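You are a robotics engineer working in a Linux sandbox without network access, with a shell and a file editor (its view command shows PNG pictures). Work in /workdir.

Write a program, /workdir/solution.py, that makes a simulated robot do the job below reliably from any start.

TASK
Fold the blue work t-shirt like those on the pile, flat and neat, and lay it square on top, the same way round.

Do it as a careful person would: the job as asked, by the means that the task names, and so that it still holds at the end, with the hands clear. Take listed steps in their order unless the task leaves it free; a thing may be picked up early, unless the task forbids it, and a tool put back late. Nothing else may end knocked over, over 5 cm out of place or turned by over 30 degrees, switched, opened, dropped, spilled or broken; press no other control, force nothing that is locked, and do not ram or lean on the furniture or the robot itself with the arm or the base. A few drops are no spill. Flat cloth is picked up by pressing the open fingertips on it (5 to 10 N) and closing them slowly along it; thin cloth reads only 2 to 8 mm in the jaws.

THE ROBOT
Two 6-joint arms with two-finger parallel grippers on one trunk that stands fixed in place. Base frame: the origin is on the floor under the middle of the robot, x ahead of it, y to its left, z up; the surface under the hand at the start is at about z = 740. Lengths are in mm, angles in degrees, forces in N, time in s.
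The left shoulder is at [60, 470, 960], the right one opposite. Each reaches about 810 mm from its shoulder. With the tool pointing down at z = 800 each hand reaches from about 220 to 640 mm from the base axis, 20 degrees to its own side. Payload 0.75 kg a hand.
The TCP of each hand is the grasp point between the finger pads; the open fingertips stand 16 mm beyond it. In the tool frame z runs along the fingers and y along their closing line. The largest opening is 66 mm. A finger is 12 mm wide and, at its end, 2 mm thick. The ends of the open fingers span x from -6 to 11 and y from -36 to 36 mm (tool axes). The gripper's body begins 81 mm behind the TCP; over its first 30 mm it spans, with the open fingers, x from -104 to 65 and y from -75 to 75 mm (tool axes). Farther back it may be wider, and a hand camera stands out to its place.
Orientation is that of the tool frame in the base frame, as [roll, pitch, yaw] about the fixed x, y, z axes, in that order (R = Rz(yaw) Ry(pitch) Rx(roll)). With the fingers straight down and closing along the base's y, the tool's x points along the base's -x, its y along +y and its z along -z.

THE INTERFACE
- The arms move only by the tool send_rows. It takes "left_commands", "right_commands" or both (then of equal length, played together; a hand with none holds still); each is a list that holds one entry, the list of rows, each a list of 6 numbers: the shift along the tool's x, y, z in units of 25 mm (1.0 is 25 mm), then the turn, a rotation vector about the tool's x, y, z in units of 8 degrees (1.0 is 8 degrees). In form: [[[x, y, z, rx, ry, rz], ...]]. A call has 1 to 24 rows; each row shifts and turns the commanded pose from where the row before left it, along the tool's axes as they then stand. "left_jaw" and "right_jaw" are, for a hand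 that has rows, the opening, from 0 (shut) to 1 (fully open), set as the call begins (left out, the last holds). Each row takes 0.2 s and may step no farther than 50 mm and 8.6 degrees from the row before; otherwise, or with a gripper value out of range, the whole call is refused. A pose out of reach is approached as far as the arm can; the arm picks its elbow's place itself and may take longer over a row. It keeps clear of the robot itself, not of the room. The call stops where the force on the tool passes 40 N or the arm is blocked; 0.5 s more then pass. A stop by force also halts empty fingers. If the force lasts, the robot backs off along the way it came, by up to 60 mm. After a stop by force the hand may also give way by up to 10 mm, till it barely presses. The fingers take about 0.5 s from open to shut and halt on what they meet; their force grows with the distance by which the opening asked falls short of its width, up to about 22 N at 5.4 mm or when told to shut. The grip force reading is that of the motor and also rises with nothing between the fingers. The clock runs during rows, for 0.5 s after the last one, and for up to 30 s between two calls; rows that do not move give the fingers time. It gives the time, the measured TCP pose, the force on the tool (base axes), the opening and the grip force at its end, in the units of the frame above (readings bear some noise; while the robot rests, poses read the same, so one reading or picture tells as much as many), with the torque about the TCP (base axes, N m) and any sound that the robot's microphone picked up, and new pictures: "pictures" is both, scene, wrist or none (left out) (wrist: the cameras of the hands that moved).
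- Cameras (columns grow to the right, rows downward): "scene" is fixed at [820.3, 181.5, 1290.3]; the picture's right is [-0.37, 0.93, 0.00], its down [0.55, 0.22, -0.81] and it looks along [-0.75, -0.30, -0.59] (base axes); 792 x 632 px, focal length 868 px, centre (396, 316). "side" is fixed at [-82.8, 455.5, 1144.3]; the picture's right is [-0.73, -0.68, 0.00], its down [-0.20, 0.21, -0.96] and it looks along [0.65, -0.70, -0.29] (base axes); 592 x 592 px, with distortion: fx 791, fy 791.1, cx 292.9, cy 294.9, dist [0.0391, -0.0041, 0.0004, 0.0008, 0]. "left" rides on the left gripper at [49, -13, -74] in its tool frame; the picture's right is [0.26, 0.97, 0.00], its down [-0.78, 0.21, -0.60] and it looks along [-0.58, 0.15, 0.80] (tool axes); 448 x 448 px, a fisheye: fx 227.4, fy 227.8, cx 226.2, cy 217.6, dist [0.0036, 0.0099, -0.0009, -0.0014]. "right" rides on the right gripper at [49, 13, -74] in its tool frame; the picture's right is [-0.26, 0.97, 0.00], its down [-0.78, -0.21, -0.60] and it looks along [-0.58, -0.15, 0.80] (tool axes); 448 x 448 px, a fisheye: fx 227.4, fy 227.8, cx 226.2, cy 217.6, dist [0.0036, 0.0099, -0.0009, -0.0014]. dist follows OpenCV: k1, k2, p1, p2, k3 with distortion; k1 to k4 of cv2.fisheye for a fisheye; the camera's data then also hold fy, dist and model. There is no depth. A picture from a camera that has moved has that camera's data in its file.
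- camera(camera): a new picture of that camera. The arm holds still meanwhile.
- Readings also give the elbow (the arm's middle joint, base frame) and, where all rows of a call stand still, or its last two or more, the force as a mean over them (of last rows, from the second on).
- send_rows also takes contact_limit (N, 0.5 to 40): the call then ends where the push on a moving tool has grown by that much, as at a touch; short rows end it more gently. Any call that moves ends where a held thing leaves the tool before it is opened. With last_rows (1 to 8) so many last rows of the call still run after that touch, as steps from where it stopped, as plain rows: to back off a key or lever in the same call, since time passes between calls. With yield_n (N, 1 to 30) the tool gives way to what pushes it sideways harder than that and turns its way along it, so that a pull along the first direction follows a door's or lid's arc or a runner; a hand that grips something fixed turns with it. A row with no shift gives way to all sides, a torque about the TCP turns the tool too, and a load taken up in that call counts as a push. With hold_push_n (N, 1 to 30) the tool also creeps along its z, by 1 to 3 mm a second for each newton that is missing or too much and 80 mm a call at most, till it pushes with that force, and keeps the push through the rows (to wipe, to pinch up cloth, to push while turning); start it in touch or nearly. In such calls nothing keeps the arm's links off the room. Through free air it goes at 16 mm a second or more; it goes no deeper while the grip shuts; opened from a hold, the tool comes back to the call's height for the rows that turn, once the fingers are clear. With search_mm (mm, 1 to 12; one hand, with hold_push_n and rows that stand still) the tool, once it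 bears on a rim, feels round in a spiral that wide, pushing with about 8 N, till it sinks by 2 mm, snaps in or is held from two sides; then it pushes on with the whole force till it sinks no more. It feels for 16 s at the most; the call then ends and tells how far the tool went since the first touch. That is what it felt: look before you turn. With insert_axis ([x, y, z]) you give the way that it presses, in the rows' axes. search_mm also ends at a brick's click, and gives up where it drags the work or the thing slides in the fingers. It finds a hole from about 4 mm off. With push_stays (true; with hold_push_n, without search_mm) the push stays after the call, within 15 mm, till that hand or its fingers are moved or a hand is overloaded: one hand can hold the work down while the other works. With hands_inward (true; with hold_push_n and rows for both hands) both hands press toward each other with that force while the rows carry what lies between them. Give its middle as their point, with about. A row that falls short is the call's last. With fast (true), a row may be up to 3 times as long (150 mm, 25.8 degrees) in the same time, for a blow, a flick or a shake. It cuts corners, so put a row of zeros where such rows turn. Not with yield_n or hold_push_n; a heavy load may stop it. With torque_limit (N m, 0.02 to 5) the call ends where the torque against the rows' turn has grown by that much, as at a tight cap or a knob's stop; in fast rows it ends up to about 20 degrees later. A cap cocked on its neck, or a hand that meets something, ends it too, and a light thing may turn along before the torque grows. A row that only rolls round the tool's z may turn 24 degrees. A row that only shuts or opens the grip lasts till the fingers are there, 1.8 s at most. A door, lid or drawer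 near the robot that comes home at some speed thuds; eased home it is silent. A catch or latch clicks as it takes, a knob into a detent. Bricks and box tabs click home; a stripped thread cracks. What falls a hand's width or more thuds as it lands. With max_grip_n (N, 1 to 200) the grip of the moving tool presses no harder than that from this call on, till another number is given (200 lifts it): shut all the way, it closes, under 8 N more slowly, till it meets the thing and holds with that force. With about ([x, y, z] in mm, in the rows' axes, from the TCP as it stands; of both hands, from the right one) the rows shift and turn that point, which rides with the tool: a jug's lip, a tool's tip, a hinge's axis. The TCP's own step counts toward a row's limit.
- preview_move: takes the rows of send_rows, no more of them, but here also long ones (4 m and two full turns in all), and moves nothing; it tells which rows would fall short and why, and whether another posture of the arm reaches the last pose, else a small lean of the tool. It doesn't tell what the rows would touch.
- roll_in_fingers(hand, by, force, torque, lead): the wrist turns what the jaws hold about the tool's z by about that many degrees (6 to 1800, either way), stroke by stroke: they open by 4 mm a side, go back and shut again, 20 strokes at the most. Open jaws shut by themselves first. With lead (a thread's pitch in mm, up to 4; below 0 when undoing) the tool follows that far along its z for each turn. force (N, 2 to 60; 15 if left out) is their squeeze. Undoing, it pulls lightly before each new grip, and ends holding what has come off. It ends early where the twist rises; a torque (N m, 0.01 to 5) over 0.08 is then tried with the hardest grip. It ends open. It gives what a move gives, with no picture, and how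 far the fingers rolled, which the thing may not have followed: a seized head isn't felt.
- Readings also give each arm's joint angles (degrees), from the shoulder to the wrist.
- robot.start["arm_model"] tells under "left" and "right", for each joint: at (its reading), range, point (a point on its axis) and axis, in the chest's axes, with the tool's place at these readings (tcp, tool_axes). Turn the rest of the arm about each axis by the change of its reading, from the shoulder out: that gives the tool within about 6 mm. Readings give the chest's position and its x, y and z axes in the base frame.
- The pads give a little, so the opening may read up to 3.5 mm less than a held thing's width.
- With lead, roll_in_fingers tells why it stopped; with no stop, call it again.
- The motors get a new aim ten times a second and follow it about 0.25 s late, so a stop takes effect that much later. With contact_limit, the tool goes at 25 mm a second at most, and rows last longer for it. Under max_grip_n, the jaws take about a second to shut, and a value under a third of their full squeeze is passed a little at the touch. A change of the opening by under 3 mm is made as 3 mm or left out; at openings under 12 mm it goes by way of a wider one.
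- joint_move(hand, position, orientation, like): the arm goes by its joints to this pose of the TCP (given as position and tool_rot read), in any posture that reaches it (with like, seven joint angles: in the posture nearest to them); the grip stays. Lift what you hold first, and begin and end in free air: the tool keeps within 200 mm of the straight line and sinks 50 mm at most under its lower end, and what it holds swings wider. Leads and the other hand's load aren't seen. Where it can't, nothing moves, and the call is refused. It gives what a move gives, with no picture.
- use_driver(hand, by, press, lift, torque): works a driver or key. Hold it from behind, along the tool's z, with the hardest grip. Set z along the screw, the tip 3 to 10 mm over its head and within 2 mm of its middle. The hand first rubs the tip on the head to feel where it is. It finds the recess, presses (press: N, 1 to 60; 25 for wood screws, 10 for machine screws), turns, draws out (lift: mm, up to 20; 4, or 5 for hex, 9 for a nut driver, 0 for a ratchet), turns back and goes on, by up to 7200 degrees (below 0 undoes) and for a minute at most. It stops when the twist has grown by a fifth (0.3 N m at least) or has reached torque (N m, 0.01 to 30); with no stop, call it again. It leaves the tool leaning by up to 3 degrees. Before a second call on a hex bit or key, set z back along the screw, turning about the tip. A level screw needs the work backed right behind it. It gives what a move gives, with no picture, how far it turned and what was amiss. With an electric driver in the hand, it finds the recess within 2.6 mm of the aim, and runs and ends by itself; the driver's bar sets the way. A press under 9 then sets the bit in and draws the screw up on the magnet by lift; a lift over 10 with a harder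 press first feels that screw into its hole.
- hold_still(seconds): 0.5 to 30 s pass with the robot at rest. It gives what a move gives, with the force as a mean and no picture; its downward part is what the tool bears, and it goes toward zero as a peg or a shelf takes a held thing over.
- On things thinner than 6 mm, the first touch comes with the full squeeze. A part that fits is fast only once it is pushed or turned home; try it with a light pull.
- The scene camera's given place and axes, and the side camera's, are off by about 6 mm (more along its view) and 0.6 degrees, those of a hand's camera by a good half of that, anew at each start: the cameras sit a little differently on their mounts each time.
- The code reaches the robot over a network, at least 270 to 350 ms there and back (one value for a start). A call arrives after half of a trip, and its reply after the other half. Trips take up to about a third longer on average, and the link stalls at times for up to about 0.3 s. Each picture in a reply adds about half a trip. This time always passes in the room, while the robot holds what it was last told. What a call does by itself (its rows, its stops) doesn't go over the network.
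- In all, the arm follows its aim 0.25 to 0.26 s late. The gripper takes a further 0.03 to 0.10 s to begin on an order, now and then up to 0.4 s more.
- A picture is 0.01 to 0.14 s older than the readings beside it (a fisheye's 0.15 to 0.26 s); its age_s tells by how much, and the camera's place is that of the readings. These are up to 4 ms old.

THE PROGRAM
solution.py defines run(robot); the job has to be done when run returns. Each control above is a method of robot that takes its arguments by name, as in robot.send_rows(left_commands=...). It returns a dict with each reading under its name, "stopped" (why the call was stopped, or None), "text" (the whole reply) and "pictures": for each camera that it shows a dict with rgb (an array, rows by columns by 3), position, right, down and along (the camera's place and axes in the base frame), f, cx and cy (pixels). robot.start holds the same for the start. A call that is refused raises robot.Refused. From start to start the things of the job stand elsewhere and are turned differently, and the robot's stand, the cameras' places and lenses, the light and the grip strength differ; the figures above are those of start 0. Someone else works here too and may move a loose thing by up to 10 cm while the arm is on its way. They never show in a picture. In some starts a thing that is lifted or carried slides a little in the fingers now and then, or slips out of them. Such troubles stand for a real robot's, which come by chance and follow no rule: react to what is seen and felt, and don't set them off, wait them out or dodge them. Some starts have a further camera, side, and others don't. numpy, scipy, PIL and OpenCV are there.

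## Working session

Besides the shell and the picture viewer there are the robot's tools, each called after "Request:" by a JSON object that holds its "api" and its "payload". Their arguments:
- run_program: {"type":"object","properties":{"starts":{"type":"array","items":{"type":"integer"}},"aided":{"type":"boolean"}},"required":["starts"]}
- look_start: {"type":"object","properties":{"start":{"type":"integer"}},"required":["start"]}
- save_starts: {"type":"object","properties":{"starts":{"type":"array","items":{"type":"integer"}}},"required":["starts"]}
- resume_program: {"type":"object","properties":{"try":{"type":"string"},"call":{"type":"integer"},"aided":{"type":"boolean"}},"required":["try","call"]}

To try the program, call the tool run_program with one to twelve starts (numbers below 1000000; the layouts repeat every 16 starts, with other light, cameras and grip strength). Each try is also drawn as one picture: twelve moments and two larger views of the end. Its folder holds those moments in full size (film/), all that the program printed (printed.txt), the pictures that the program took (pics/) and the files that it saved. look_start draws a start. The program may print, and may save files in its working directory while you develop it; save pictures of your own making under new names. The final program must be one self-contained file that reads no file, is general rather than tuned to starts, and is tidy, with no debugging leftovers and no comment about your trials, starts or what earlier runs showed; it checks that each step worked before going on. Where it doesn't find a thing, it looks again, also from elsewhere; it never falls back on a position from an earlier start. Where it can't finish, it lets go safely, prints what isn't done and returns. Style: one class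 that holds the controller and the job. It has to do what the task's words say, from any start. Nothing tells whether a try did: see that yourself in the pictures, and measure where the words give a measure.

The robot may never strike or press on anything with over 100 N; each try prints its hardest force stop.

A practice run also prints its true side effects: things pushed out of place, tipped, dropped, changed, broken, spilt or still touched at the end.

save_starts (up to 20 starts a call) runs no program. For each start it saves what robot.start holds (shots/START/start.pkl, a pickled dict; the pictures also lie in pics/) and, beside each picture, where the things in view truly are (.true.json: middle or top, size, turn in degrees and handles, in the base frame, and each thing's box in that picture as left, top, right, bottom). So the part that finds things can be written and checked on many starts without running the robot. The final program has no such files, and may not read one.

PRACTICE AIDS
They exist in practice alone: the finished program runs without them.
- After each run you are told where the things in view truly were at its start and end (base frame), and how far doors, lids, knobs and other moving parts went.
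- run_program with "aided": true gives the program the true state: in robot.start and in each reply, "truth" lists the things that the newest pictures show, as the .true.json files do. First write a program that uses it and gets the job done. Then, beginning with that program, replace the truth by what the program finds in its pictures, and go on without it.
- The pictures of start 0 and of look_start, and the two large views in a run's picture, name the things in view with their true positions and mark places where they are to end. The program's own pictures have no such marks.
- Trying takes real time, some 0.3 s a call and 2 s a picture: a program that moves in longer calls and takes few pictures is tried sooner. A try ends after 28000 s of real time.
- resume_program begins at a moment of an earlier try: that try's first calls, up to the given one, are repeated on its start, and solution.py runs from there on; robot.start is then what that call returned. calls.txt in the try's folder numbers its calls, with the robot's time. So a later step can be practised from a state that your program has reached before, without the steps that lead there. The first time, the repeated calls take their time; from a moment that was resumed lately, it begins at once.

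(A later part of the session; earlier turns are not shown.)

```bash
cd /workdir; ls; ls dev; wc -l solution.py dev/*.py; cat dev/job.py
```

```text
__pycache__
dev
pics
runs
shots
solution.py
start0
tmp
base0.py
build.sh
calib.py
calib2.py
core.py
core_old.py
devx.py
e1.py
e2.py
e3.py
e3b.py
e4.py
e5.py
e6.py
e7.py
e8.py
e9.py
fake.py
job.py
job_classic.py
job_old.py
mk.sh
off.py
see.py
see_old.py
sheet.py
show.py
t1.py
vis.py
   795 solution.py
    70 dev/base0.py
   133 dev/calib.py
    24 dev/calib2.py
   393 dev/core.py
   387 dev/core_old.py
    61 dev/devx.py
    16 dev/e1.py
    15 dev/e2.py
    17 dev/e3.py
    10 dev/e3b.py
    25 dev/e4.py
    55 dev/e5.py
    17 dev/e6.py
     6 dev/e7.py
    19 dev/e8.py
     7 dev/e9.py
    56 dev/fake.py
   222 dev/job.py
   345 dev/job_classic.py
   275 dev/job_old.py
    13 dev/off.py
   112 dev/see.py
   103 dev/see_old.py
    36 dev/sheet.py
    18 dev/show.py
    12 dev/t1.py
    39 dev/vis.py
  3281 total
    # ---- looking

    def eye_pose(self, hand, xy, yaw):
        """A pose whose camera has a clear view of the table around this point."""
        out = bearing(lifted(xy, 0) - self.shoulder[hand])
        for lean in range(0, 60, 2):
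            axes = tool_axes(yaw, lean, out)
            tip = lifted(xy, CLOTH) - 390 * axes[:, 2]
            if self.reachable(hand, tip, axes):
                break
        return tip, axes

    def look(self, poses):
        self.move(poses, hold=2, jaw=1.0, pictures="wrist")
        return self.views()

    def look_down(self, places, yaws=(0, 65)):
        if self.goal[next(iter(places))][1][1, 1] < 0.8:
            yaws = yaws[::-1]
        return [view for yaw in yaws for view in self.look(
            {hand: self.eye_pose(hand, xy, -SIDE[hand] * yaw) for hand, xy in places.items()})]

    def find(self, name, places, near, height, doubt=3, radius=265, without=None, views=(), facing=None):
        """Measures the garment near the given point, looking from elsewhere until it shows."""
        views = list(views)
        for shift, yaws in (((0, 0), (0, 65)), ((-60, 90), (30, -25)), ((60, -90), (50, -10))):
            if places:
                views += self.look_down({hand: np.add(xy, shift) for hand, xy in places.items()}, yaws)
            marks = self.prints(views, height, doubt) if facing is None else [lifted(near, height)]
            marks = [p for p in marks if np.linalg.norm(p[:2] - near) < 220]
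            if marks:
                piece = self.piece_at(views, min(marks, key=lambda p: np.linalg.norm(p[:2] - near)), radius, without, facing)
                if piece:
                    piece.views = views
                    return piece
        raise Unfinished(f"I can't make out the {name}")

    def find_folded(self, name, middle, height, **options):
        hand = "left" if middle[1] > 0 else "right"
        return self.find(name, {hand: middle}, middle, height, **options)

    def survey(self):
        """Finds the shirt and the pile, and learns the arms' and cameras' errors from the pictures."""
        views = self.views()
        for x, y, z, yaw, lean in ((380, 230, 1090, 0, -8), (500, 200, 980, 45, 10), (380, 250, 920, 75, 0),
                                   (560, 230, 920, -10, 15), (440, 450, 1110, 0, 0)):
            views += self.look({h: (np.array([x, SIDE[h] * y - 30, z]), tool_axes(-SIDE[h] * yaw, lean)) for h in HANDS})
        for x, y in ((400, 330), (560, 560), (330, 620), (None, None)):
            marks = sorted(self.prints(views, TABLE + 20, 10), key=lambda p: abs(p[1]))
            if len(marks) >= 2:
                break
            if x is None:
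                raise Unfinished("I can't find both the shirt and the pile")
            views += self.look_down({hand: (x, SIDE[hand] * y) for hand in HANDS})
        shirt, pile = marks[0][:2], marks[1][:2]
        way, apart = unit(shirt - pile), np.linalg.norm(shirt - pile)
        self.calibrate(views, lambda xy: np.abs((xy - pile) @ way - (apart + 460) / 2) < (apart + 140) / 2)
        self.pile = self.find_folded("pile", pile, TABLE + 30, doubt=20, views=views)
        return self.find("shirt", None, shirt, CLOTH, radius=620, without=self.pile, views=views)

    # ---- handling cloth

    def pinch(self, spots, closing, surface=CLOTH, still=None, opening=1.0, leans=((0, 0),)):
        """Presses the open fingertips on the cloth and closes them; the side toward `still` is not drawn in."""
        hands, drift = list(spots), {hand: 0.0 for hand in spots}

        def over(height):
            return {h: (poses[h][0] + UP * (self.level[h] + rim[h] + height) - drift[h], poses[h][1]) for h in hands}

        for lean in leans:
            poses = {hand: self.pinch_pose(hand, spots[hand], closing, surface, x) for hand, x in zip(HANDS, lean)}
            if all(poses.values()):
                rim = {hand: 8.5 * abs(axes[2, 0]) for hand, (_, axes) in poses.items()}
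                if self.is_clear(over(80), over(-14)):
                    break
        else:
            raise Unfinished("the shirt lies out of reach")
        self.note("lean", lean=lean, snap=False)
        self.move(over(80), jaw=opening)
        for push in (8, 10, 12):
            self.move(over(26), jaw=opening)
            drift = {h: (self.tip_pose(h)[0] - self.goal[h][0]) * [1, 1, 0] for h in poses}
            self.move(over(-4), step=14)
            for _ in range(3):
                lack = {h: np.clip((push - self.reading[h + "_wrist_force"][2]) / 1.2, 0, 5) for h in hands}
                if max(lack.values()) < 1.2:
                    break
                self.move({h: (self.goal[h][0] - UP * lack[h], self.goal[h][1]) for h in hands})
            if surface == CLOTH:
                self.level.update({h: np.clip(self.tip_pose(h)[0][2] - rim[h] - CLOTH, -8, 8) for h in hands})
            toward = {h: lifted(still[h], 0) if still else np.zeros(3) for h in hands}
            slide = {h: toward[h] * abs(toward[h] @ poses[h][1][:, 1]) * 33 * opening for h in hands}
            if max(np.linalg.norm(s) for s in slide.values()) > 8:
                for share in (2 / 3, 1 / 3, 0):
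                    self.move({h: (self.goal[h][0] + slide[h] / 3, self.goal[h][1]) for h in hands},
                              step=6, jaw=opening * share, max_grip_n=GRIP)
                self.move(self.shifted(hands, 0), jaw=0, max_grip_n=GRIP)
            else:
                self.move(self.shifted(hands, 0), hold=1, jaw=0, max_grip_n=GRIP)
            for hand in hands:
                self.goal[hand] = lifted(self.goal[hand][0] + drift[hand], surface), self.goal[hand][1]
            hands = [hand for hand in hands if not self.holds(hand)]
            if not hands:
                return
            self.move(over(25))
        raise Unfinished("the fingers don't catch the cloth")

    def holds(self, hand):
        return 1.3 < self.reading[hand + "_gripper_width"] < 25

    def carry(self, legs, step):
        if not self.move(*legs, step=step) or not all(self.holds(hand) for hand in HANDS):
            raise Unfinished("the cloth slipped or the arms were stopped: " + str(self.reading["stopped"]))

    def release(self, away, opening=0.3):
        away = lifted(away, 0)
        self.move(self.shifted(HANDS, 0), jaw=opening)
        self.move(self.shifted(HANDS, 25 * away + 10 * UP), self.shifted(HANDS, 40 * away + 70 * UP), step=25)

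    # ---- the steps of the job

    def find_halved(self, middle):
        return self.find("halved shirt", {"left": middle + [0, 130], "right": middle - [0, 130]}, middle, CLOTH + 8,
                         radius=480, without=self.pile)

    def fold_across(self, shirt):
        """Hangs the shirt by its waist and lays it down with the hem half under the collar half."""
        line = self.pile.low - self.V["fold"]
        seam = self.extent(shirt, 1, line - 40, line + 40)[0]
        spots = {"right": self.spot(shirt, line, seam + self.V["near_in"]), "left": self.spot(shirt, line, self.V["far_at"])}
        self.pinch(spots, shirt.angle, leans=((self.V["lean"], 0),))
        grips = dict(self.goal)
        span = np.linalg.norm(spots["left"] - spots["right"]) + self.V["slack"]
        hang, start = shirt.high - line - 22, spots["right"][1]

        def held(y, high):
            near, far = np.array([FRONT, y, CLOTH + high]), np.array([FRONT + span, y, CLOTH + high])
            return {"right": self.pitched("right", near, grips["right"][1], 90), "left": (far, grips["left"][1])}

        top = self.V["top"]
        self.carry([self.shifted(HANDS, 40 * UP), held(start + 25, 110), held(top - 70, hang + 20), held(top, hang + 28)], 30)
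        self.note("hung")
        self.carry([held(top - 15, hang - 15), held(top - hang + 25, 45), held(top - hang - self.V["drag"], 16)], 24)
        self.note("laid")
        self.release((0, -0.3))
        return self.find_halved(np.array([FRONT + 170, top - hang + 150]))

    def take_side(self, shirt, line):
        """Pinches both halves on a line along the shirt, at the cross fold and at the shoulder."""
        low = self.extent(shirt, 0, line - 10, line + 40)[0]
        spots = {"left": self.spot(shirt, shirt.high - self.V["shoulder"], line), "right": self.spot(shirt, low + 25, line)}
        self.pinch(spots, shirt.angle - 90, CLOTH + 3, leans=((self.V["side_lean"], 0),))
        return spots

    def fold_sides(self, shirt, line, edge, low, surface):
        """Hangs the halved shirt by its near fold line and lays it down so that both sides end underneath."""
        spots = self.take_side(shirt, line)
        grips = dict(self.goal)
        span = np.linalg.norm(spots["left"] - spots["right"]) + self.V["taut"]
        width, x, start = self.pile.width, spots["right"][0], spots["right"][1]

        def held(x, y, high):
            return {h: self.pitched(h, np.array([x, y + span * (h == "left"), surface + self.level[h] + high]), axes, 0)
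                    for h, (_, axes) in grips.items()}

        y, far, turn_at = low + 25, edge + width + self.V["dx"], width - 25 + self.V["dz"]
        self.carry([held(x + 20, start, 70), held(x + 60, start, 400), held(far - 215, y, turn_at + 265)], 32)
        self.note("hung")
        self.carry([held(far - 205, y, turn_at + 205), held(far, y, turn_at)], 22)
        self.note("turning")
        self.carry([held(edge + 55, y, 42), held(edge + 25, y, 18)], 22)
        self.note("laid")
        self.release((-0.3, 0))
        return self.find_folded("folded shirt", np.array([edge + width / 2, low + 180]), surface + 14, without=self.pile)

    def push_pile(self, pile, middle, angle):
        """Pushes the pile by one side toward this place, as far as one arm can, and returns where it should be.

        The fingertips slip if they push more than a little askew, so the rest of the offset is steered in a bow.
        """
        way = middle - pile.middle
        ahead, depth = max(((pile.angle + 90, pile.width), (pile.angle - 90, pile.width), (pile.angle, pile.length)),
                           key=lambda face: way @ heading(face[0]))
        length = max(way @ heading(ahead), 1.0)
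        last_turn = np.clip(angle - pile.angle, -0.07 * length, 0.07 * length)
        askew = np.degrees(np.arctan2(way @ heading(ahead + 90), length)) - last_turn / 2
        slip = np.clip(askew, -9, 9)
        bow = np.clip((askew - slip) * np.pi / 2, -length / 30, length / 30)
        shares = np.linspace(0, 1, int(length / self.V["pstep"]) + 2)
        facings = ahead + last_turn * shares + bow * np.sin(np.pi * shares)
        track = np.vstack([[0, 0], np.cumsum(heading((facings[1:] + facings[:-1]) / 2 + slip).T, 0)])
        track = pile.middle + track * length / (track[-1] @ heading(ahead))

        def pose(hand, i, back=0.0, height=0.0):
            behind = (depth / 2 + self.V["touch"]) * heading(facings[i] + slip) / np.cos(np.radians(slip))
            tip = lifted(track[i] - behind - back * heading(facings[i]), TABLE + 13 + self.level[hand] + height)
            return tip, tool_axes(facings[i], self.V["plean"], facings[i])

        def strain(hand, i, back=0.0):
            return self.limits(hand, *self.motor_pose(hand, *pose(hand, i, back)))[0]

        hand = min(HANDS, key=lambda h: max(strain(h, 0, 28), strain(h, min(5, len(track) - 1))))
        other = HANDS[hand == "left"]
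        last = max(i for i in range(len(track)) if i == 0 or strain(hand, i) < 25)
        self.move({hand: pose(hand, 0, 28, 110), other: self.rest_pose(other)}, jaw=1.0)
        self.move({hand: pose(hand, 0, 28)}, step=30)
        self.follow({hand: [pose(hand, 0, 14)] + [pose(hand, i) for i in range(last + 1)]}, hold=1)
        self.move({hand: pose(hand, last, 30, 5)}, {hand: pose(hand, last, 45, 110)}, step=30)
        self.note("pushed", hand=hand, last=(last, len(track)), slip=slip, bow=bow, expect=track[last], facing=facings[last])
        return track[last]

    def rest_pose(self, hand):
        return np.array([380.0, 380.0 * SIDE[hand], 1080.0]), tool_axes()

    def slide_pile(self, pile, middle, angle, slack, without=None):
        for _ in range(4):
            if np.all(np.abs(middle - pile.middle) < slack):
                break
            expected = self.push_pile(pile, middle, angle)
            pile = self.find_folded("pile", expected, pile.top, without=without)
        return pile
```

```bash
cd /workdir; cat dev/core.py; cat dev/see.py
```

```text
from types import SimpleNamespace

import cv2
import numpy as np
from scipy import ndimage
from scipy.spatial import cKDTree
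from scipy.spatial.transform import Rotation, Slerp

HANDS = ("left", "right")
SIDE = {"left": 1.0, "right": -1.0}
UP = np.array([0.0, 0.0, 1.0])
TABLE = 740.0
CLOTH = TABLE + 2.0
TIP = np.array([2.5, 0.0, 16.0])
UPPER_ARM, FOREARM, HAND = 305.9, 300.0, 199.7
REACH = 586.0
GRIP = 25.0
FRONT = 262.0
HEM = -212.0
CELL = 2.5
GRID = np.stack(np.meshgrid(np.arange(170, 930, CELL), np.arange(-900, 640, CELL), indexing="ij"), -1)


def unit(v):
    v = np.asarray(v, float)
    return v / (np.linalg.norm(v, axis=-1, keepdims=True) + 1e-12)


def turn(axis, degrees):
    return Rotation.from_rotvec(np.asarray(axis, float) * np.radians(degrees)).as_matrix()


def bearing(v):
    return float(np.degrees(np.arctan2(v[1], v[0])))


def heading(degrees):
    return np.array([np.cos(np.radians(degrees)), np.sin(np.radians(degrees))])


def lifted(xy, z):
    return np.array([xy[0], xy[1], z], float)


def tool_axes(yaw=0.0, lean=0.0, toward=0.0):
    """Fingers down, turned by yaw, then leant so that they point toward the given bearing."""
    return turn(lifted(heading(toward - 90), 0), lean) @ turn(UP, yaw) @ np.diag([-1.0, 1.0, -1.0])


class Unfinished(Exception):
    """A step of the job can't be done."""


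class ShirtFolder:
    def __init__(self, robot):
        self.robot = robot
        self.reading = robot.start
        self.shoulder = {h: np.array([60.0, 470.0 * SIDE[h], 960.0]) for h in HANDS}
        self.joint_error = {h: np.zeros(6) for h in HANDS}
        self.mount_error = {c: np.zeros(6) for c in (*HANDS, "scene", "side")}
        self.aim = {h: self.read_pose(h) for h in HANDS}
        self.goal = {h: self.tip_pose(h) for h in HANDS}
        self.level = {h: 0.0 for h in HANDS}
        self.pile = None

    # ---- kinematics

    def read_pose(self, hand):
        axes = Rotation.from_euler("xyz", self.reading[hand + "_tool_rot"], degrees=True).as_matrix()
        return np.array(self.reading[hand + "_position"], float), axes

    def joint_lines(self, hand, tcp, axes):
        """Direction of, and a point on, each joint's axis for this tool pose (elbow up)."""
        shoulder = self.shoulder[hand]
        wrist = tcp - HAND * axes[:, 2]
        span = min(np.linalg.norm(wrist - shoulder), UPPER_ARM + FOREARM - 0.1)
        out = unit(wrist - shoulder)
        across = unit(np.cross(UP, out))
        along = (span ** 2 + UPPER_ARM ** 2 - FOREARM ** 2) / (2 * span)
        elbow = shoulder + along * out + np.sqrt(UPPER_ARM ** 2 - along ** 2) * np.cross(out, across)
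        forearm = unit(wrist - elbow)
        return [(UP, shoulder), (across, shoulder), (across, elbow), (forearm, wrist),
                (unit(np.cross(forearm, axes[:, 2])), wrist), (axes[:, 2], wrist)]

    @staticmethod
    def displaced(lines, errors, position, axes):
        for (axis, point), error in zip(lines[::-1], errors[::-1]):
            rotation = turn(axis, error)
            position, axes = point + rotation @ (position - point), rotation @ axes
        return position, axes

    def true_tip(self, hand, tcp, axes):
        return self.displaced(self.joint_lines(hand, tcp, axes), self.joint_error[hand], tcp + axes @ TIP, axes)

    def tip_pose(self, hand):
        return self.true_tip(hand, *self.read_pose(hand))

    def motor_pose(self, hand, tip, axes):
        """The pose to command so that the fingertips truly come to this one."""
        tcp, rot = tip - axes @ TIP, axes
        for _ in range(3):
            rot = axes @ self.true_tip(hand, tcp, rot)[1].T @ rot
            tcp = tcp + tip - self.true_tip(hand, tcp, rot)[0]
        return tcp, rot

    def limits(self, hand, tcp, axes):
        """By how much a commanded pose overstretches the arm, and by how much it leaves the wrist too straight."""
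        lines = self.joint_lines(hand, tcp, axes)
        across, elbow, forearm, wrist = lines[1][0], lines[2][1], *lines[3]
        rise = np.degrees(np.arcsin((elbow[2] - self.shoulder[hand][2]) / UPPER_ARM))
        bend = np.degrees(np.arctan2(np.cross(forearm, axes[:, 2]) @ across, forearm @ axes[:, 2]))
        stretch = np.linalg.norm(wrist - self.shoulder[hand]) - REACH
        return max(stretch, 3 * (11.5 - rise), 2 * (bend - 118)), 12 - bend

    def reachable(self, hand, tip, axes):
        return max(self.limits(hand, *self.motor_pose(hand, tip, axes))) <= 0

    def within_reach(self, hand, tip, axes):
        """The command for this pose, with the tool leant, and at last drawn in, as far as the arm needs."""
        out = unit((tip - self.shoulder[hand]) * [1, 1, 0])
        outward, inward = turn(np.cross(out, UP), 0.5), turn(np.cross(out, UP), -0.5)
        for _ in range(3):
            tcp, rot = self.motor_pose(hand, tip, axes)
            point = tcp + rot @ TIP
            for tries in range(400):
                stretch, straight = self.limits(hand, point - rot @ TIP, rot)
                if stretch <= 0 and straight <= 0:
                    break
                if stretch > 0 and straight > -1:
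                    point = point - 2 * unit(point - self.shoulder[hand])
                else:
                    rot = (outward if stretch > 0 else inward) @ rot
            if tries < 3:
                break
            axes = self.true_tip(hand, point - rot @ TIP, rot)[1]
        return point - rot @ TIP, rot

    def attains(self, hand, tip, axes):
        place, leant = self.true_tip(hand, *self.within_reach(hand, tip, axes))
        return np.linalg.norm(place - tip) < 6 and -leant[2, 2] > np.cos(np.radians(76))

    def pitched(self, hand, tip, axes, toward):
        """This pose with the tool leant toward the given bearing, no more than the arm's reach asks for."""
        options = [turn(lifted(heading(toward - 90), 0), lean) @ axes for lean in range(0, 78, 3)]
        return tip, min(options, key=lambda a: max(self.limits(hand, tip - a @ TIP, a)[0], -12))

    def pinch_pose(self, hand, xy, closing, height, least_lean):
        """Fingertips level on this point, closing as nearly along the given bearing as the arm's reach allows."""
        radial = bearing(lifted(xy, 0) - self.shoulder[hand])
        yaw = radial + (closing - radial) % 180 - 90
        tip = lifted(xy, height - 14)
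        for share in np.linspace(0, 1, 9):
            toward = yaw + share * (radial - yaw)
            for lean in (*np.arange(least_lean, 27 + 20 * share, 2.0), *np.arange(least_lean - 2, -1, -2.0)):
                axes = tool_axes(toward, lean, toward)
                if self.reachable(hand, tip, axes) and self.reachable(hand, tip + 50 * UP, axes):
                    return lifted(xy, height), axes
        return None

    # ---- motion

    def follow(self, paths, jaw=None, hold=0, pictures=None, **options):
        """Plays true fingertip poses, one list a hand and all equally long, a row each."""
        aims = {h: [self.aim[h]] + [self.within_reach(h, *pose) for pose in path] for h, path in paths.items()}
        steps = {h: [self.aim[h]] for h in paths}
        for i in range(len(next(iter(paths.values())))):
            count = max(self.rows_needed(a[i], a[i + 1], 49.0) for a in aims.values())
            for hand, a in aims.items():
                steps[hand] += self.between(a[i], a[i + 1], count)
        rows = {hand: self.rows(poses) + [[0.0] * 6] * hold for hand, poses in steps.items()}
        for hand, poses in steps.items():
            self.aim[hand], self.goal[hand] = poses[-1], paths[hand][-1]
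        total = len(next(iter(rows.values())))
        for first in range(0, total, 24):
            call = dict(options)
            for hand in paths:
                call[hand + "_commands"] = [rows[hand][first:first + 24]]
                if jaw is not None:
                    call[hand + "_jaw"] = jaw
            if pictures and first + 24 >= total:
                call["pictures"] = pictures
            self.reading = self.robot.send_rows(**call)
            if self.reading["stopped"] or "out of reach" in self.reading["text"]:
                for hand in paths:
                    self.aim[hand], self.goal[hand] = self.read_pose(hand), self.tip_pose(hand)
                return False
        return True

    def is_clear(self, *legs):
        """Whether the arms can go through these poses without meeting each other or the trunk."""
        call = {hand + "_commands": [self.rows([self.aim[hand]] + [self.within_reach(hand, *leg[hand]) for leg in legs])]
                for hand in legs[0]}
        return "fall short" not in self.robot.preview_move(**call)["text"]

    @staticmethod
    def rows(poses):
        return [np.r_[r.T @ (q - p) / 25, Rotation.from_matrix(r.T @ s).as_rotvec(degrees=True) / 8].round(5).tolist()
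                for (p, r), (q, s) in zip(poses, poses[1:])]

    @staticmethod
    def rows_needed(a, b, step, spin=8.4):
        angle = np.degrees(Rotation.from_matrix(a[1].T @ b[1]).magnitude())
        return max(1, int(np.ceil(max(np.linalg.norm(b[0] - a[0]) / step, angle / spin))))

    @staticmethod
    def between(a, b, count):
        shares = np.arange(1, count + 1) / count
        axes = Slerp([0, 1], Rotation.from_matrix([a[1], b[1]]))(shares).as_matrix()
        return [(a[0] + (b[0] - a[0]) * s, r) for s, r in zip(shares, axes)]

    def move(self, *legs, step=42.0, **options):
        """Goes straight through the given poses; each leg is a dict from hand to pose."""
        paths = {hand: [] for hand in legs[0]}
        at = {hand: self.goal[hand] for hand in paths}
        for leg in legs:
            count = max(self.rows_needed(at[h], leg[h], step, 7.8) for h in paths)
            for hand in paths:
                paths[hand] += self.between(at[hand], leg[hand], count)
            at = leg
        return self.follow(paths, **options)

    def shifted(self, hands, shift):
        return {h: (self.goal[h][0] + shift, self.goal[h][1]) for h in hands}

    # ---- pictures

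    @staticmethod
    def rays(picture, pixels):
        a = (pixels[:, 0] - picture["cx"]) / picture["f"]
        b = (pixels[:, 1] - picture["cy"]) / picture.get("fy", picture["f"])
        k = picture.get("dist")
        if picture.get("model") == "fisheye":
            radius = np.hypot(a, b) + 1e-9
            angle = radius
            for _ in range(5):
                angle = radius / np.polyval([k[3], k[2], k[1], k[0], 1], angle ** 2)
            return np.stack([np.sin(angle) * a / radius, np.sin(angle) * b / radius, np.cos(angle)], 1)
        if k is not None and len(a):
            a, b = cv2.undistortPoints(np.stack([a, b], 1)[:, None], np.eye(3), np.array(k, float))[:, 0].T
        return unit(np.stack([a, b, np.ones_like(a)], 1))

    def views(self):
        """The pictures of the last reply, each with what is needed to place its camera."""
        found = []
        for name, picture in self.reading["pictures"].items():
            view = dict(name=name, picture=picture, play=np.zeros(6), origin=np.array(picture["position"], float),
                        axes=np.array([picture["right"], picture["down"], picture["along"]], float).T)
            view["colours"] = self.colours(picture)
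            if name in HANDS:
                view["lines"] = self.joint_lines(name, *self.read_pose(name))
            if view["colours"]:
                found.append(view)
        return found

    def camera_pose(self, view):
        error = self.mount_error[view["name"]]
        origin, axes = view["origin"] + view["axes"] @ error[:3], view["axes"] @ turn(error[3:], 1.0)
        if "lines" in view:
            return self.displaced(view["lines"], self.joint_error[view["name"]] + view["play"], origin, axes)
        return origin, axes

    def on_plane(self, view, rays, height=CLOTH):
        origin, axes = self.camera_pose(view)
        d = rays @ axes.T
        return origin[:2] + d[:, :2] * ((height - origin[2]) / np.minimum(d[:, 2], -1e-3))[:, None]

    def pixels(self, view, points):
        """Where points of the room lie in a hand camera's picture."""
        picture = view["picture"]
        origin, axes = self.camera_pose(view)
        x, y, z = np.moveaxis((points - origin) @ axes, -1, 0)
        radius = np.hypot(x, y) + 1e-9
        angle = np.arctan2(radius, z)
        scale = angle * np.polyval([*picture["dist"][::-1], 1], angle ** 2) / radius
        return picture["cx"] + picture["f"] * scale * x, picture["cy"] + picture["fy"] * scale * y

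    @staticmethod
    def colours(picture):
        """How much each pixel is cloth rather than table, and print rather than cloth; None if no cloth shows."""
        image = cv2.GaussianBlur(picture["rgb"].astype("f4"), (0, 0), 0.8)
        red, green, blue = image.transpose(2, 0, 1)
        total = red + green + blue + 30
        inside = np.zeros(red.shape, bool)
        inside[3:-3, 3:-3] = True
        if picture.get("model") == "fisheye":
            v, u = np.indices(red.shape)
            inside &= np.hypot(u - picture["cx"], v - picture["cy"]) < 238
        blueness, yellowness = blue - red, (red + green) / 2 - blue
        sure = (blueness / total > 0.12) & (blue > 70) & inside
        if sure.sum() < 200:
            return None
        cloth = np.median(image[sure], 0)
        light = (blueness / total < 0.03) & (green > 1.15 * cloth[1]) & inside
        if light.sum() < 200:
            return None
        table = np.median(image[light], 0)
        shirt = (blueness / total > 0.09) & (blue > 0.4 * cloth[2])
        tint = (green - blue) / total
        yellow = (tint > np.median(tint[light]) + 0.035) & (red > 110)
        labels = ndimage.label(yellow)[0]
        surrounded = ndimage.grey_closing(shirt, size=(61, 1)) | ndimage.grey_closing(shirt, size=(1, 61))
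        yellow &= (np.bincount(labels.ravel(), surrounded.ravel()) > 0.6 * np.bincount(labels.ravel()))[labels]
        low = (cloth[0] + cloth[1]) / 2 - cloth[2]
        high = np.median(yellowness[yellow & inside]) if (yellow & inside).sum() > 30 else np.inf
        vivid = ndimage.binary_dilation(-tint > 0.55 * np.median(-tint[sure]))
        return SimpleNamespace(
            cloth=(blueness - table[2] + table[0]) / (cloth[2] - cloth[0] - table[2] + table[0]), vivid=vivid,
            print=(yellowness - low) / (high - low) * ndimage.binary_dilation(yellow, iterations=2),
            blue=shirt, table=(green > 0.72 * table[1]) & (blueness / total < 0.04) & ~yellow,
            dark=(blue < 0.6 * cloth[2]) & (red < 0.45 * table[0]) & (blueness / total < 0.09), inside=inside)

    @staticmethod
    def edges(colours):
        """Sub-pixel points on the cloth's outline (kind 0) and the print's (kind 1), with outward normals."""

        def at(field, points):
            return ndimage.map_coordinates(field.astype("f4"), points.T[::-1], order=1, mode="nearest")

        found = [(np.zeros(0), np.zeros((0, 2)), np.zeros((0, 2)))]
        for kind, field in enumerate((colours.cloth, colours.print)):
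            contours = cv2.findContours((field > 0.5).astype("u1"), cv2.RETR_EXTERNAL, cv2.CHAIN_APPROX_NONE)[0]
            contours = [c[:, 0] for c in contours if len(c) > 40]
            if not contours:
                continue
            points = np.vstack(contours)[::3].astype(float)
            dv, du = np.gradient(cv2.GaussianBlur(field, (0, 0), 1.5))
            normals = -unit(np.stack([at(du, points), at(dv, points)], 1))
            profile = np.stack([at(field, points + normals * s) for s in np.arange(-4, 4.1, 0.5)], 1)
            high, low = profile[:, :2].mean(1, keepdims=True), profile[:, -2:].mean(1, keepdims=True)
            points += normals * (np.clip((profile - low) / (high - low + 1e-6), 0, 1).sum(1, keepdims=True) / 2 - 4.25)
            outer, inner = points + 4 * normals, points - 4 * normals
            good = at(colours.inside, outer) * at(colours.inside, inner) > 0.99
            good &= (at(colours.blue, outer) if kind else at(colours.table, outer) * at(colours.blue, inner)) > 0.9
            found.append((np.full(good.sum(), kind), points[good], normals[good]))
        return tuple(np.concatenate(part) for part in zip(*found))

    def calibrate(self, views, wanted):
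        """Fits the joints' zero errors and the cameras' mounts so that all views show the shirt in one place."""
        used = []
        for view in views:
            kind, pixels, normals = self.edges(view["colours"])
            rays = self.rays(view["picture"], pixels)
            xy = self.on_plane(view, rays)
            keep = (rays @ view["axes"][2] < -0.35) & wanted(xy)
            if keep.sum() > 15:
                pixels, normals = pixels[keep], normals[keep]
                steps = (0, normals[:, ::-1] * [1, -1], normals)
                used.append((view, kind[keep], [self.rays(view["picture"], pixels + s) for s in steps]))
        unknowns = [(self.joint_error[h], i, s) for h in HANDS for i, s in enumerate((0.8, 0.6, 0.7, 3, 3, 3))]
        for name, error in self.mount_error.items():
            spread = (2, 2, 2, 0.25, 0.25, 0.25) if name in HANDS else (3.5, 3.5, 6, 0.35, 0.35, 0.35)
            unknowns += [(error, i, s) for i, s in enumerate(spread)]
        unknowns += [(v["play"], i, 0.25) for v, _, _ in used if "lines" in v for i in (3, 4, 5)]
        firmness = np.array([s for _, _, s in unknowns], float) ** -2
        for gate in (60, 45, 30, 20, 12, 8, 6, 5):
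            seen = []
            for view, kind, (rays, along, outward) in used:
                xy = self.on_plane(view, rays)
                normals = unit(self.on_plane(view, along) - xy)[:, ::-1] * [1, -1]
                pixel = np.sum(normals * (self.on_plane(view, outward) - xy), 1)
                normals *= np.sign(pixel)[:, None]
                slope = np.zeros((len(xy), 2, len(unknowns)))
                own = (self.joint_error.get(view["name"]), self.mount_error[view["name"]], view["play"])
                for k, (array, i, _) in enumerate(unknowns):
                    if any(array is a for a in own):
                        array[i] += 1e-3
                        slope[:, :, k] = (self.on_plane(view, rays) - xy) / 1e-3
                        array[i] -= 1e-3
                keys = np.c_[xy, normals * gate * 1.2, kind * 1000]
                seen.append((xy, normals, 0.5 + 0.3 * pixel ** 2, slope, keys, cKDTree(keys)))
            matrix, push = np.diag(firmness), -firmness * [a[i] for a, i, _ in unknowns]
            gaps = []
            for first in seen:
                for second in seen:
                    if first is second:
                        continue
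                    distance, j = second[5].query(first[4], distance_upper_bound=gate + 3)
                    i = np.flatnonzero(np.isfinite(distance))
                    j = j[i]
                    gap = np.sum((first[0][i] - second[0][j]) * second[1][j], 1)
                    rows = np.einsum("na,nak->nk", second[1][j], first[3][i] - second[3][j])
                    noise = first[2][i] + second[2][j]
                    weight = 1 / (noise * (1 + gap ** 2 / (noise + (gate / 4) ** 2)) * 3 * len(seen))
                    matrix += (rows.T * weight) @ rows
                    push -= (rows.T * weight) @ gap
                    gaps.append(gap)
            for (array, i, _), change in zip(unknowns, np.linalg.solve(matrix, push)):
                array[i] += change
        self.goal = {h: self.true_tip(h, *self.aim[h]) for h in HANDS}
        gaps = np.concatenate(gaps)
        return len(gaps), np.median(np.abs(gaps))


    # ---- finding the shirts

    def prints_in(self, view):
        """The ray through the middle of each whole chest print in a picture."""
        colours = view["colours"]
        labels = ndimage.label(ndimage.binary_fill_holes(ndimage.binary_closing(colours.print > 0.5)))[0]
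        found = []
        for label in np.flatnonzero(np.bincount(labels.ravel())[1:] > 40) + 1:
            blob = labels == label
            ring = ndimage.binary_dilation(blob, iterations=4) & ~ndimage.binary_dilation(blob)
            rays = self.rays(view["picture"], np.argwhere(blob)[:, ::-1].astype(float))
            hull = cv2.moments(cv2.convexHull(self.on_plane(view, rays).astype("f4")))
            if colours.inside[ring].all() and colours.dark[ring].mean() < 0.02 and 1500 < hull["m00"] < 7500:
                middle = lifted(np.array([hull["m10"], hull["m01"]]) / hull["m00"], CLOTH)
                found.append(unit(middle - self.camera_pose(view)[0]))
        return found

    def prints(self, views, height, doubt):
        """The places of the chest prints, whose height is known to within the given doubt."""
        groups = []
        for view in (v for v in views if v["name"] in HANDS):
            origin = self.camera_pose(view)[0]
            for ray in (r for r in self.prints_in(view) if r[2] < -0.5):
                spot = origin + ray * (height - origin[2]) / ray[2]
                group = next((g for g in groups if np.linalg.norm(g[0][2] - spot) < 150), None)
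                if group is None:
                    groups.append(group := [])
                group.append((origin, ray, spot))
        places = []
        for group in groups:
            matrix, push = np.outer(UP, UP) * (2 / doubt) ** 2, height * UP * (2 / doubt) ** 2
            for origin, ray, _ in group:
                across = (np.eye(3) - np.outer(ray, ray)) * ray[2] ** 2
                matrix, push = matrix + across, push + across @ origin
            places.append(np.linalg.solve(matrix, push))
        return places

    def top_view(self, views, height):
        """The cloth and the prints on a grid at this height, each cell from the steepest clear views."""
        points = np.dstack([GRID, np.full(GRID.shape[:2], height)])
        total = np.zeros(points.shape)
        for view in (v for v in views if v["name"] in HANDS):
            colours = view["colours"]
            hidden = ndimage.binary_dilation(ndimage.binary_opening(colours.dark, iterations=2), iterations=3)
            layers = np.dstack([colours.cloth * colours.vivid * ~hidden, colours.print, colours.inside * np.where(hidden, 0.01, 1)])
            u, v = self.pixels(view, points)
            layers = cv2.remap(layers.astype("f4"), u.astype("f4"), v.astype("f4"), cv2.INTER_LINEAR)
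            weight = layers[..., 2] ** 4 * unit(self.camera_pose(view)[0] - points)[..., 2] ** 14
            total += np.dstack([layers[..., 0], layers[..., 1], np.ones_like(weight)]) * weight[..., None]
        return total[..., 0] / (total[..., 2] + 1e-60) > 0.5, total[..., 1] / (total[..., 2] + 1e-60) > 0.5

    def piece_at(self, views, place, radius, without=None, facing=None):
        """The garment at this place: its axes, and its outline measured from there.

        The collar's side is told from the print, or, for a shirt that lies face down, given roughly by `facing`.
        """
        cloth, yellow = self.top_view(views, (place[2] + max(CLOTH, place[2] - 16)) / 2)
        distance = np.linalg.norm(GRID - place[:2], axis=-1)
        yellow = ndimage.binary_fill_holes(yellow & (distance < 90))
        if facing is None:
            cloth |= distance < 90
        cloth = ndimage.binary_fill_holes(cloth) & (distance < radius)
        if without is not None:
            cloth &= ~self.covers(without, GRID, 8)
        labels = ndimage.label(ndimage.binary_opening(cloth, iterations=3))[0]
        mask = (labels == labels.flat[np.argmin(distance)]) & (labels > 0)
        mask = ndimage.binary_dilation(mask, iterations=3) & cloth
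        if (yellow.sum() > 100) != (facing is None) or mask.sum() * CELL ** 2 < 50000:
            return None
        rim = GRID[mask & ~ndimage.binary_erosion(mask)]

        def straightness(angle):
            spread = [rim @ heading(angle + quarter) for quarter in (0, 90)]
            counts = [np.bincount(((s - s.min()) * 2).astype(int)).astype(float) for s in spread]
            return sum(np.sum(ndimage.gaussian_filter1d(c, 5, mode="constant") ** 2) for c in counts)

        angle = max(np.arange(0, 90, 2.0), key=straightness)
        angle = max(angle + np.arange(-2, 2.1, 0.2), key=straightness)
        quarters = angle + np.arange(-180, 180, 90)
        chest = place[:2] - GRID[mask].mean(0) if facing is None else 100 * heading(facing)
        if np.linalg.norm(chest) > 80:
            angle = max(quarters, key=lambda a: chest @ heading(a))
        else:
            triangle = GRID[yellow] @ [1, 1j]
            points_to = np.angle(np.sum((triangle - triangle.mean()) ** 3))
            angle = max(quarters, key=lambda a: np.cos(points_to - 3 * np.radians(a)))
        piece = SimpleNamespace(mark=place[:2], top=place[2], angle=angle, up=heading(angle), right=heading(angle - 90))
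        piece.cells = (GRID[mask] - piece.mark) @ np.array([piece.up, piece.right]).T
        piece.low, piece.high = self.extent(piece, 0, -100, 100)[0], np.percentile(piece.cells[:, 0], 99.97) + 2
        piece.sides = self.extent(piece, 1, piece.low + 30, piece.high - 70)
        piece.length, piece.width = piece.high - piece.low, np.ptp(piece.sides)
        piece.middle = self.spot(piece, (piece.low + piece.high) / 2, piece.sides.mean())
        return piece

    @staticmethod
    def extent(piece, axis, low, high):
        """The outline's usual least and greatest value on one axis (0 up, 1 right), within a band on the other."""
        band = np.floor((piece.cells[:, 1 - axis] - low) / (2 * CELL)).astype(int)
        rows = [piece.cells[band == i, axis] for i in range(int((high - low) / (2 * CELL)))]
        ends = [(row.min() - CELL / 2, row.max() + CELL / 2) for row in rows if len(row)]
        return np.median(ends, 0) if ends else np.zeros(2)

    @staticmethod
    def spot(piece, up, right):
        return piece.mark + up * piece.up + right * piece.right

    @staticmethod
    def covers(piece, points, margin):
        offset = points - piece.middle
        return ((np.abs(offset @ piece.up) < piece.length / 2 + margin)
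                & (np.abs(offset @ piece.right) < piece.width / 2 + margin))
```

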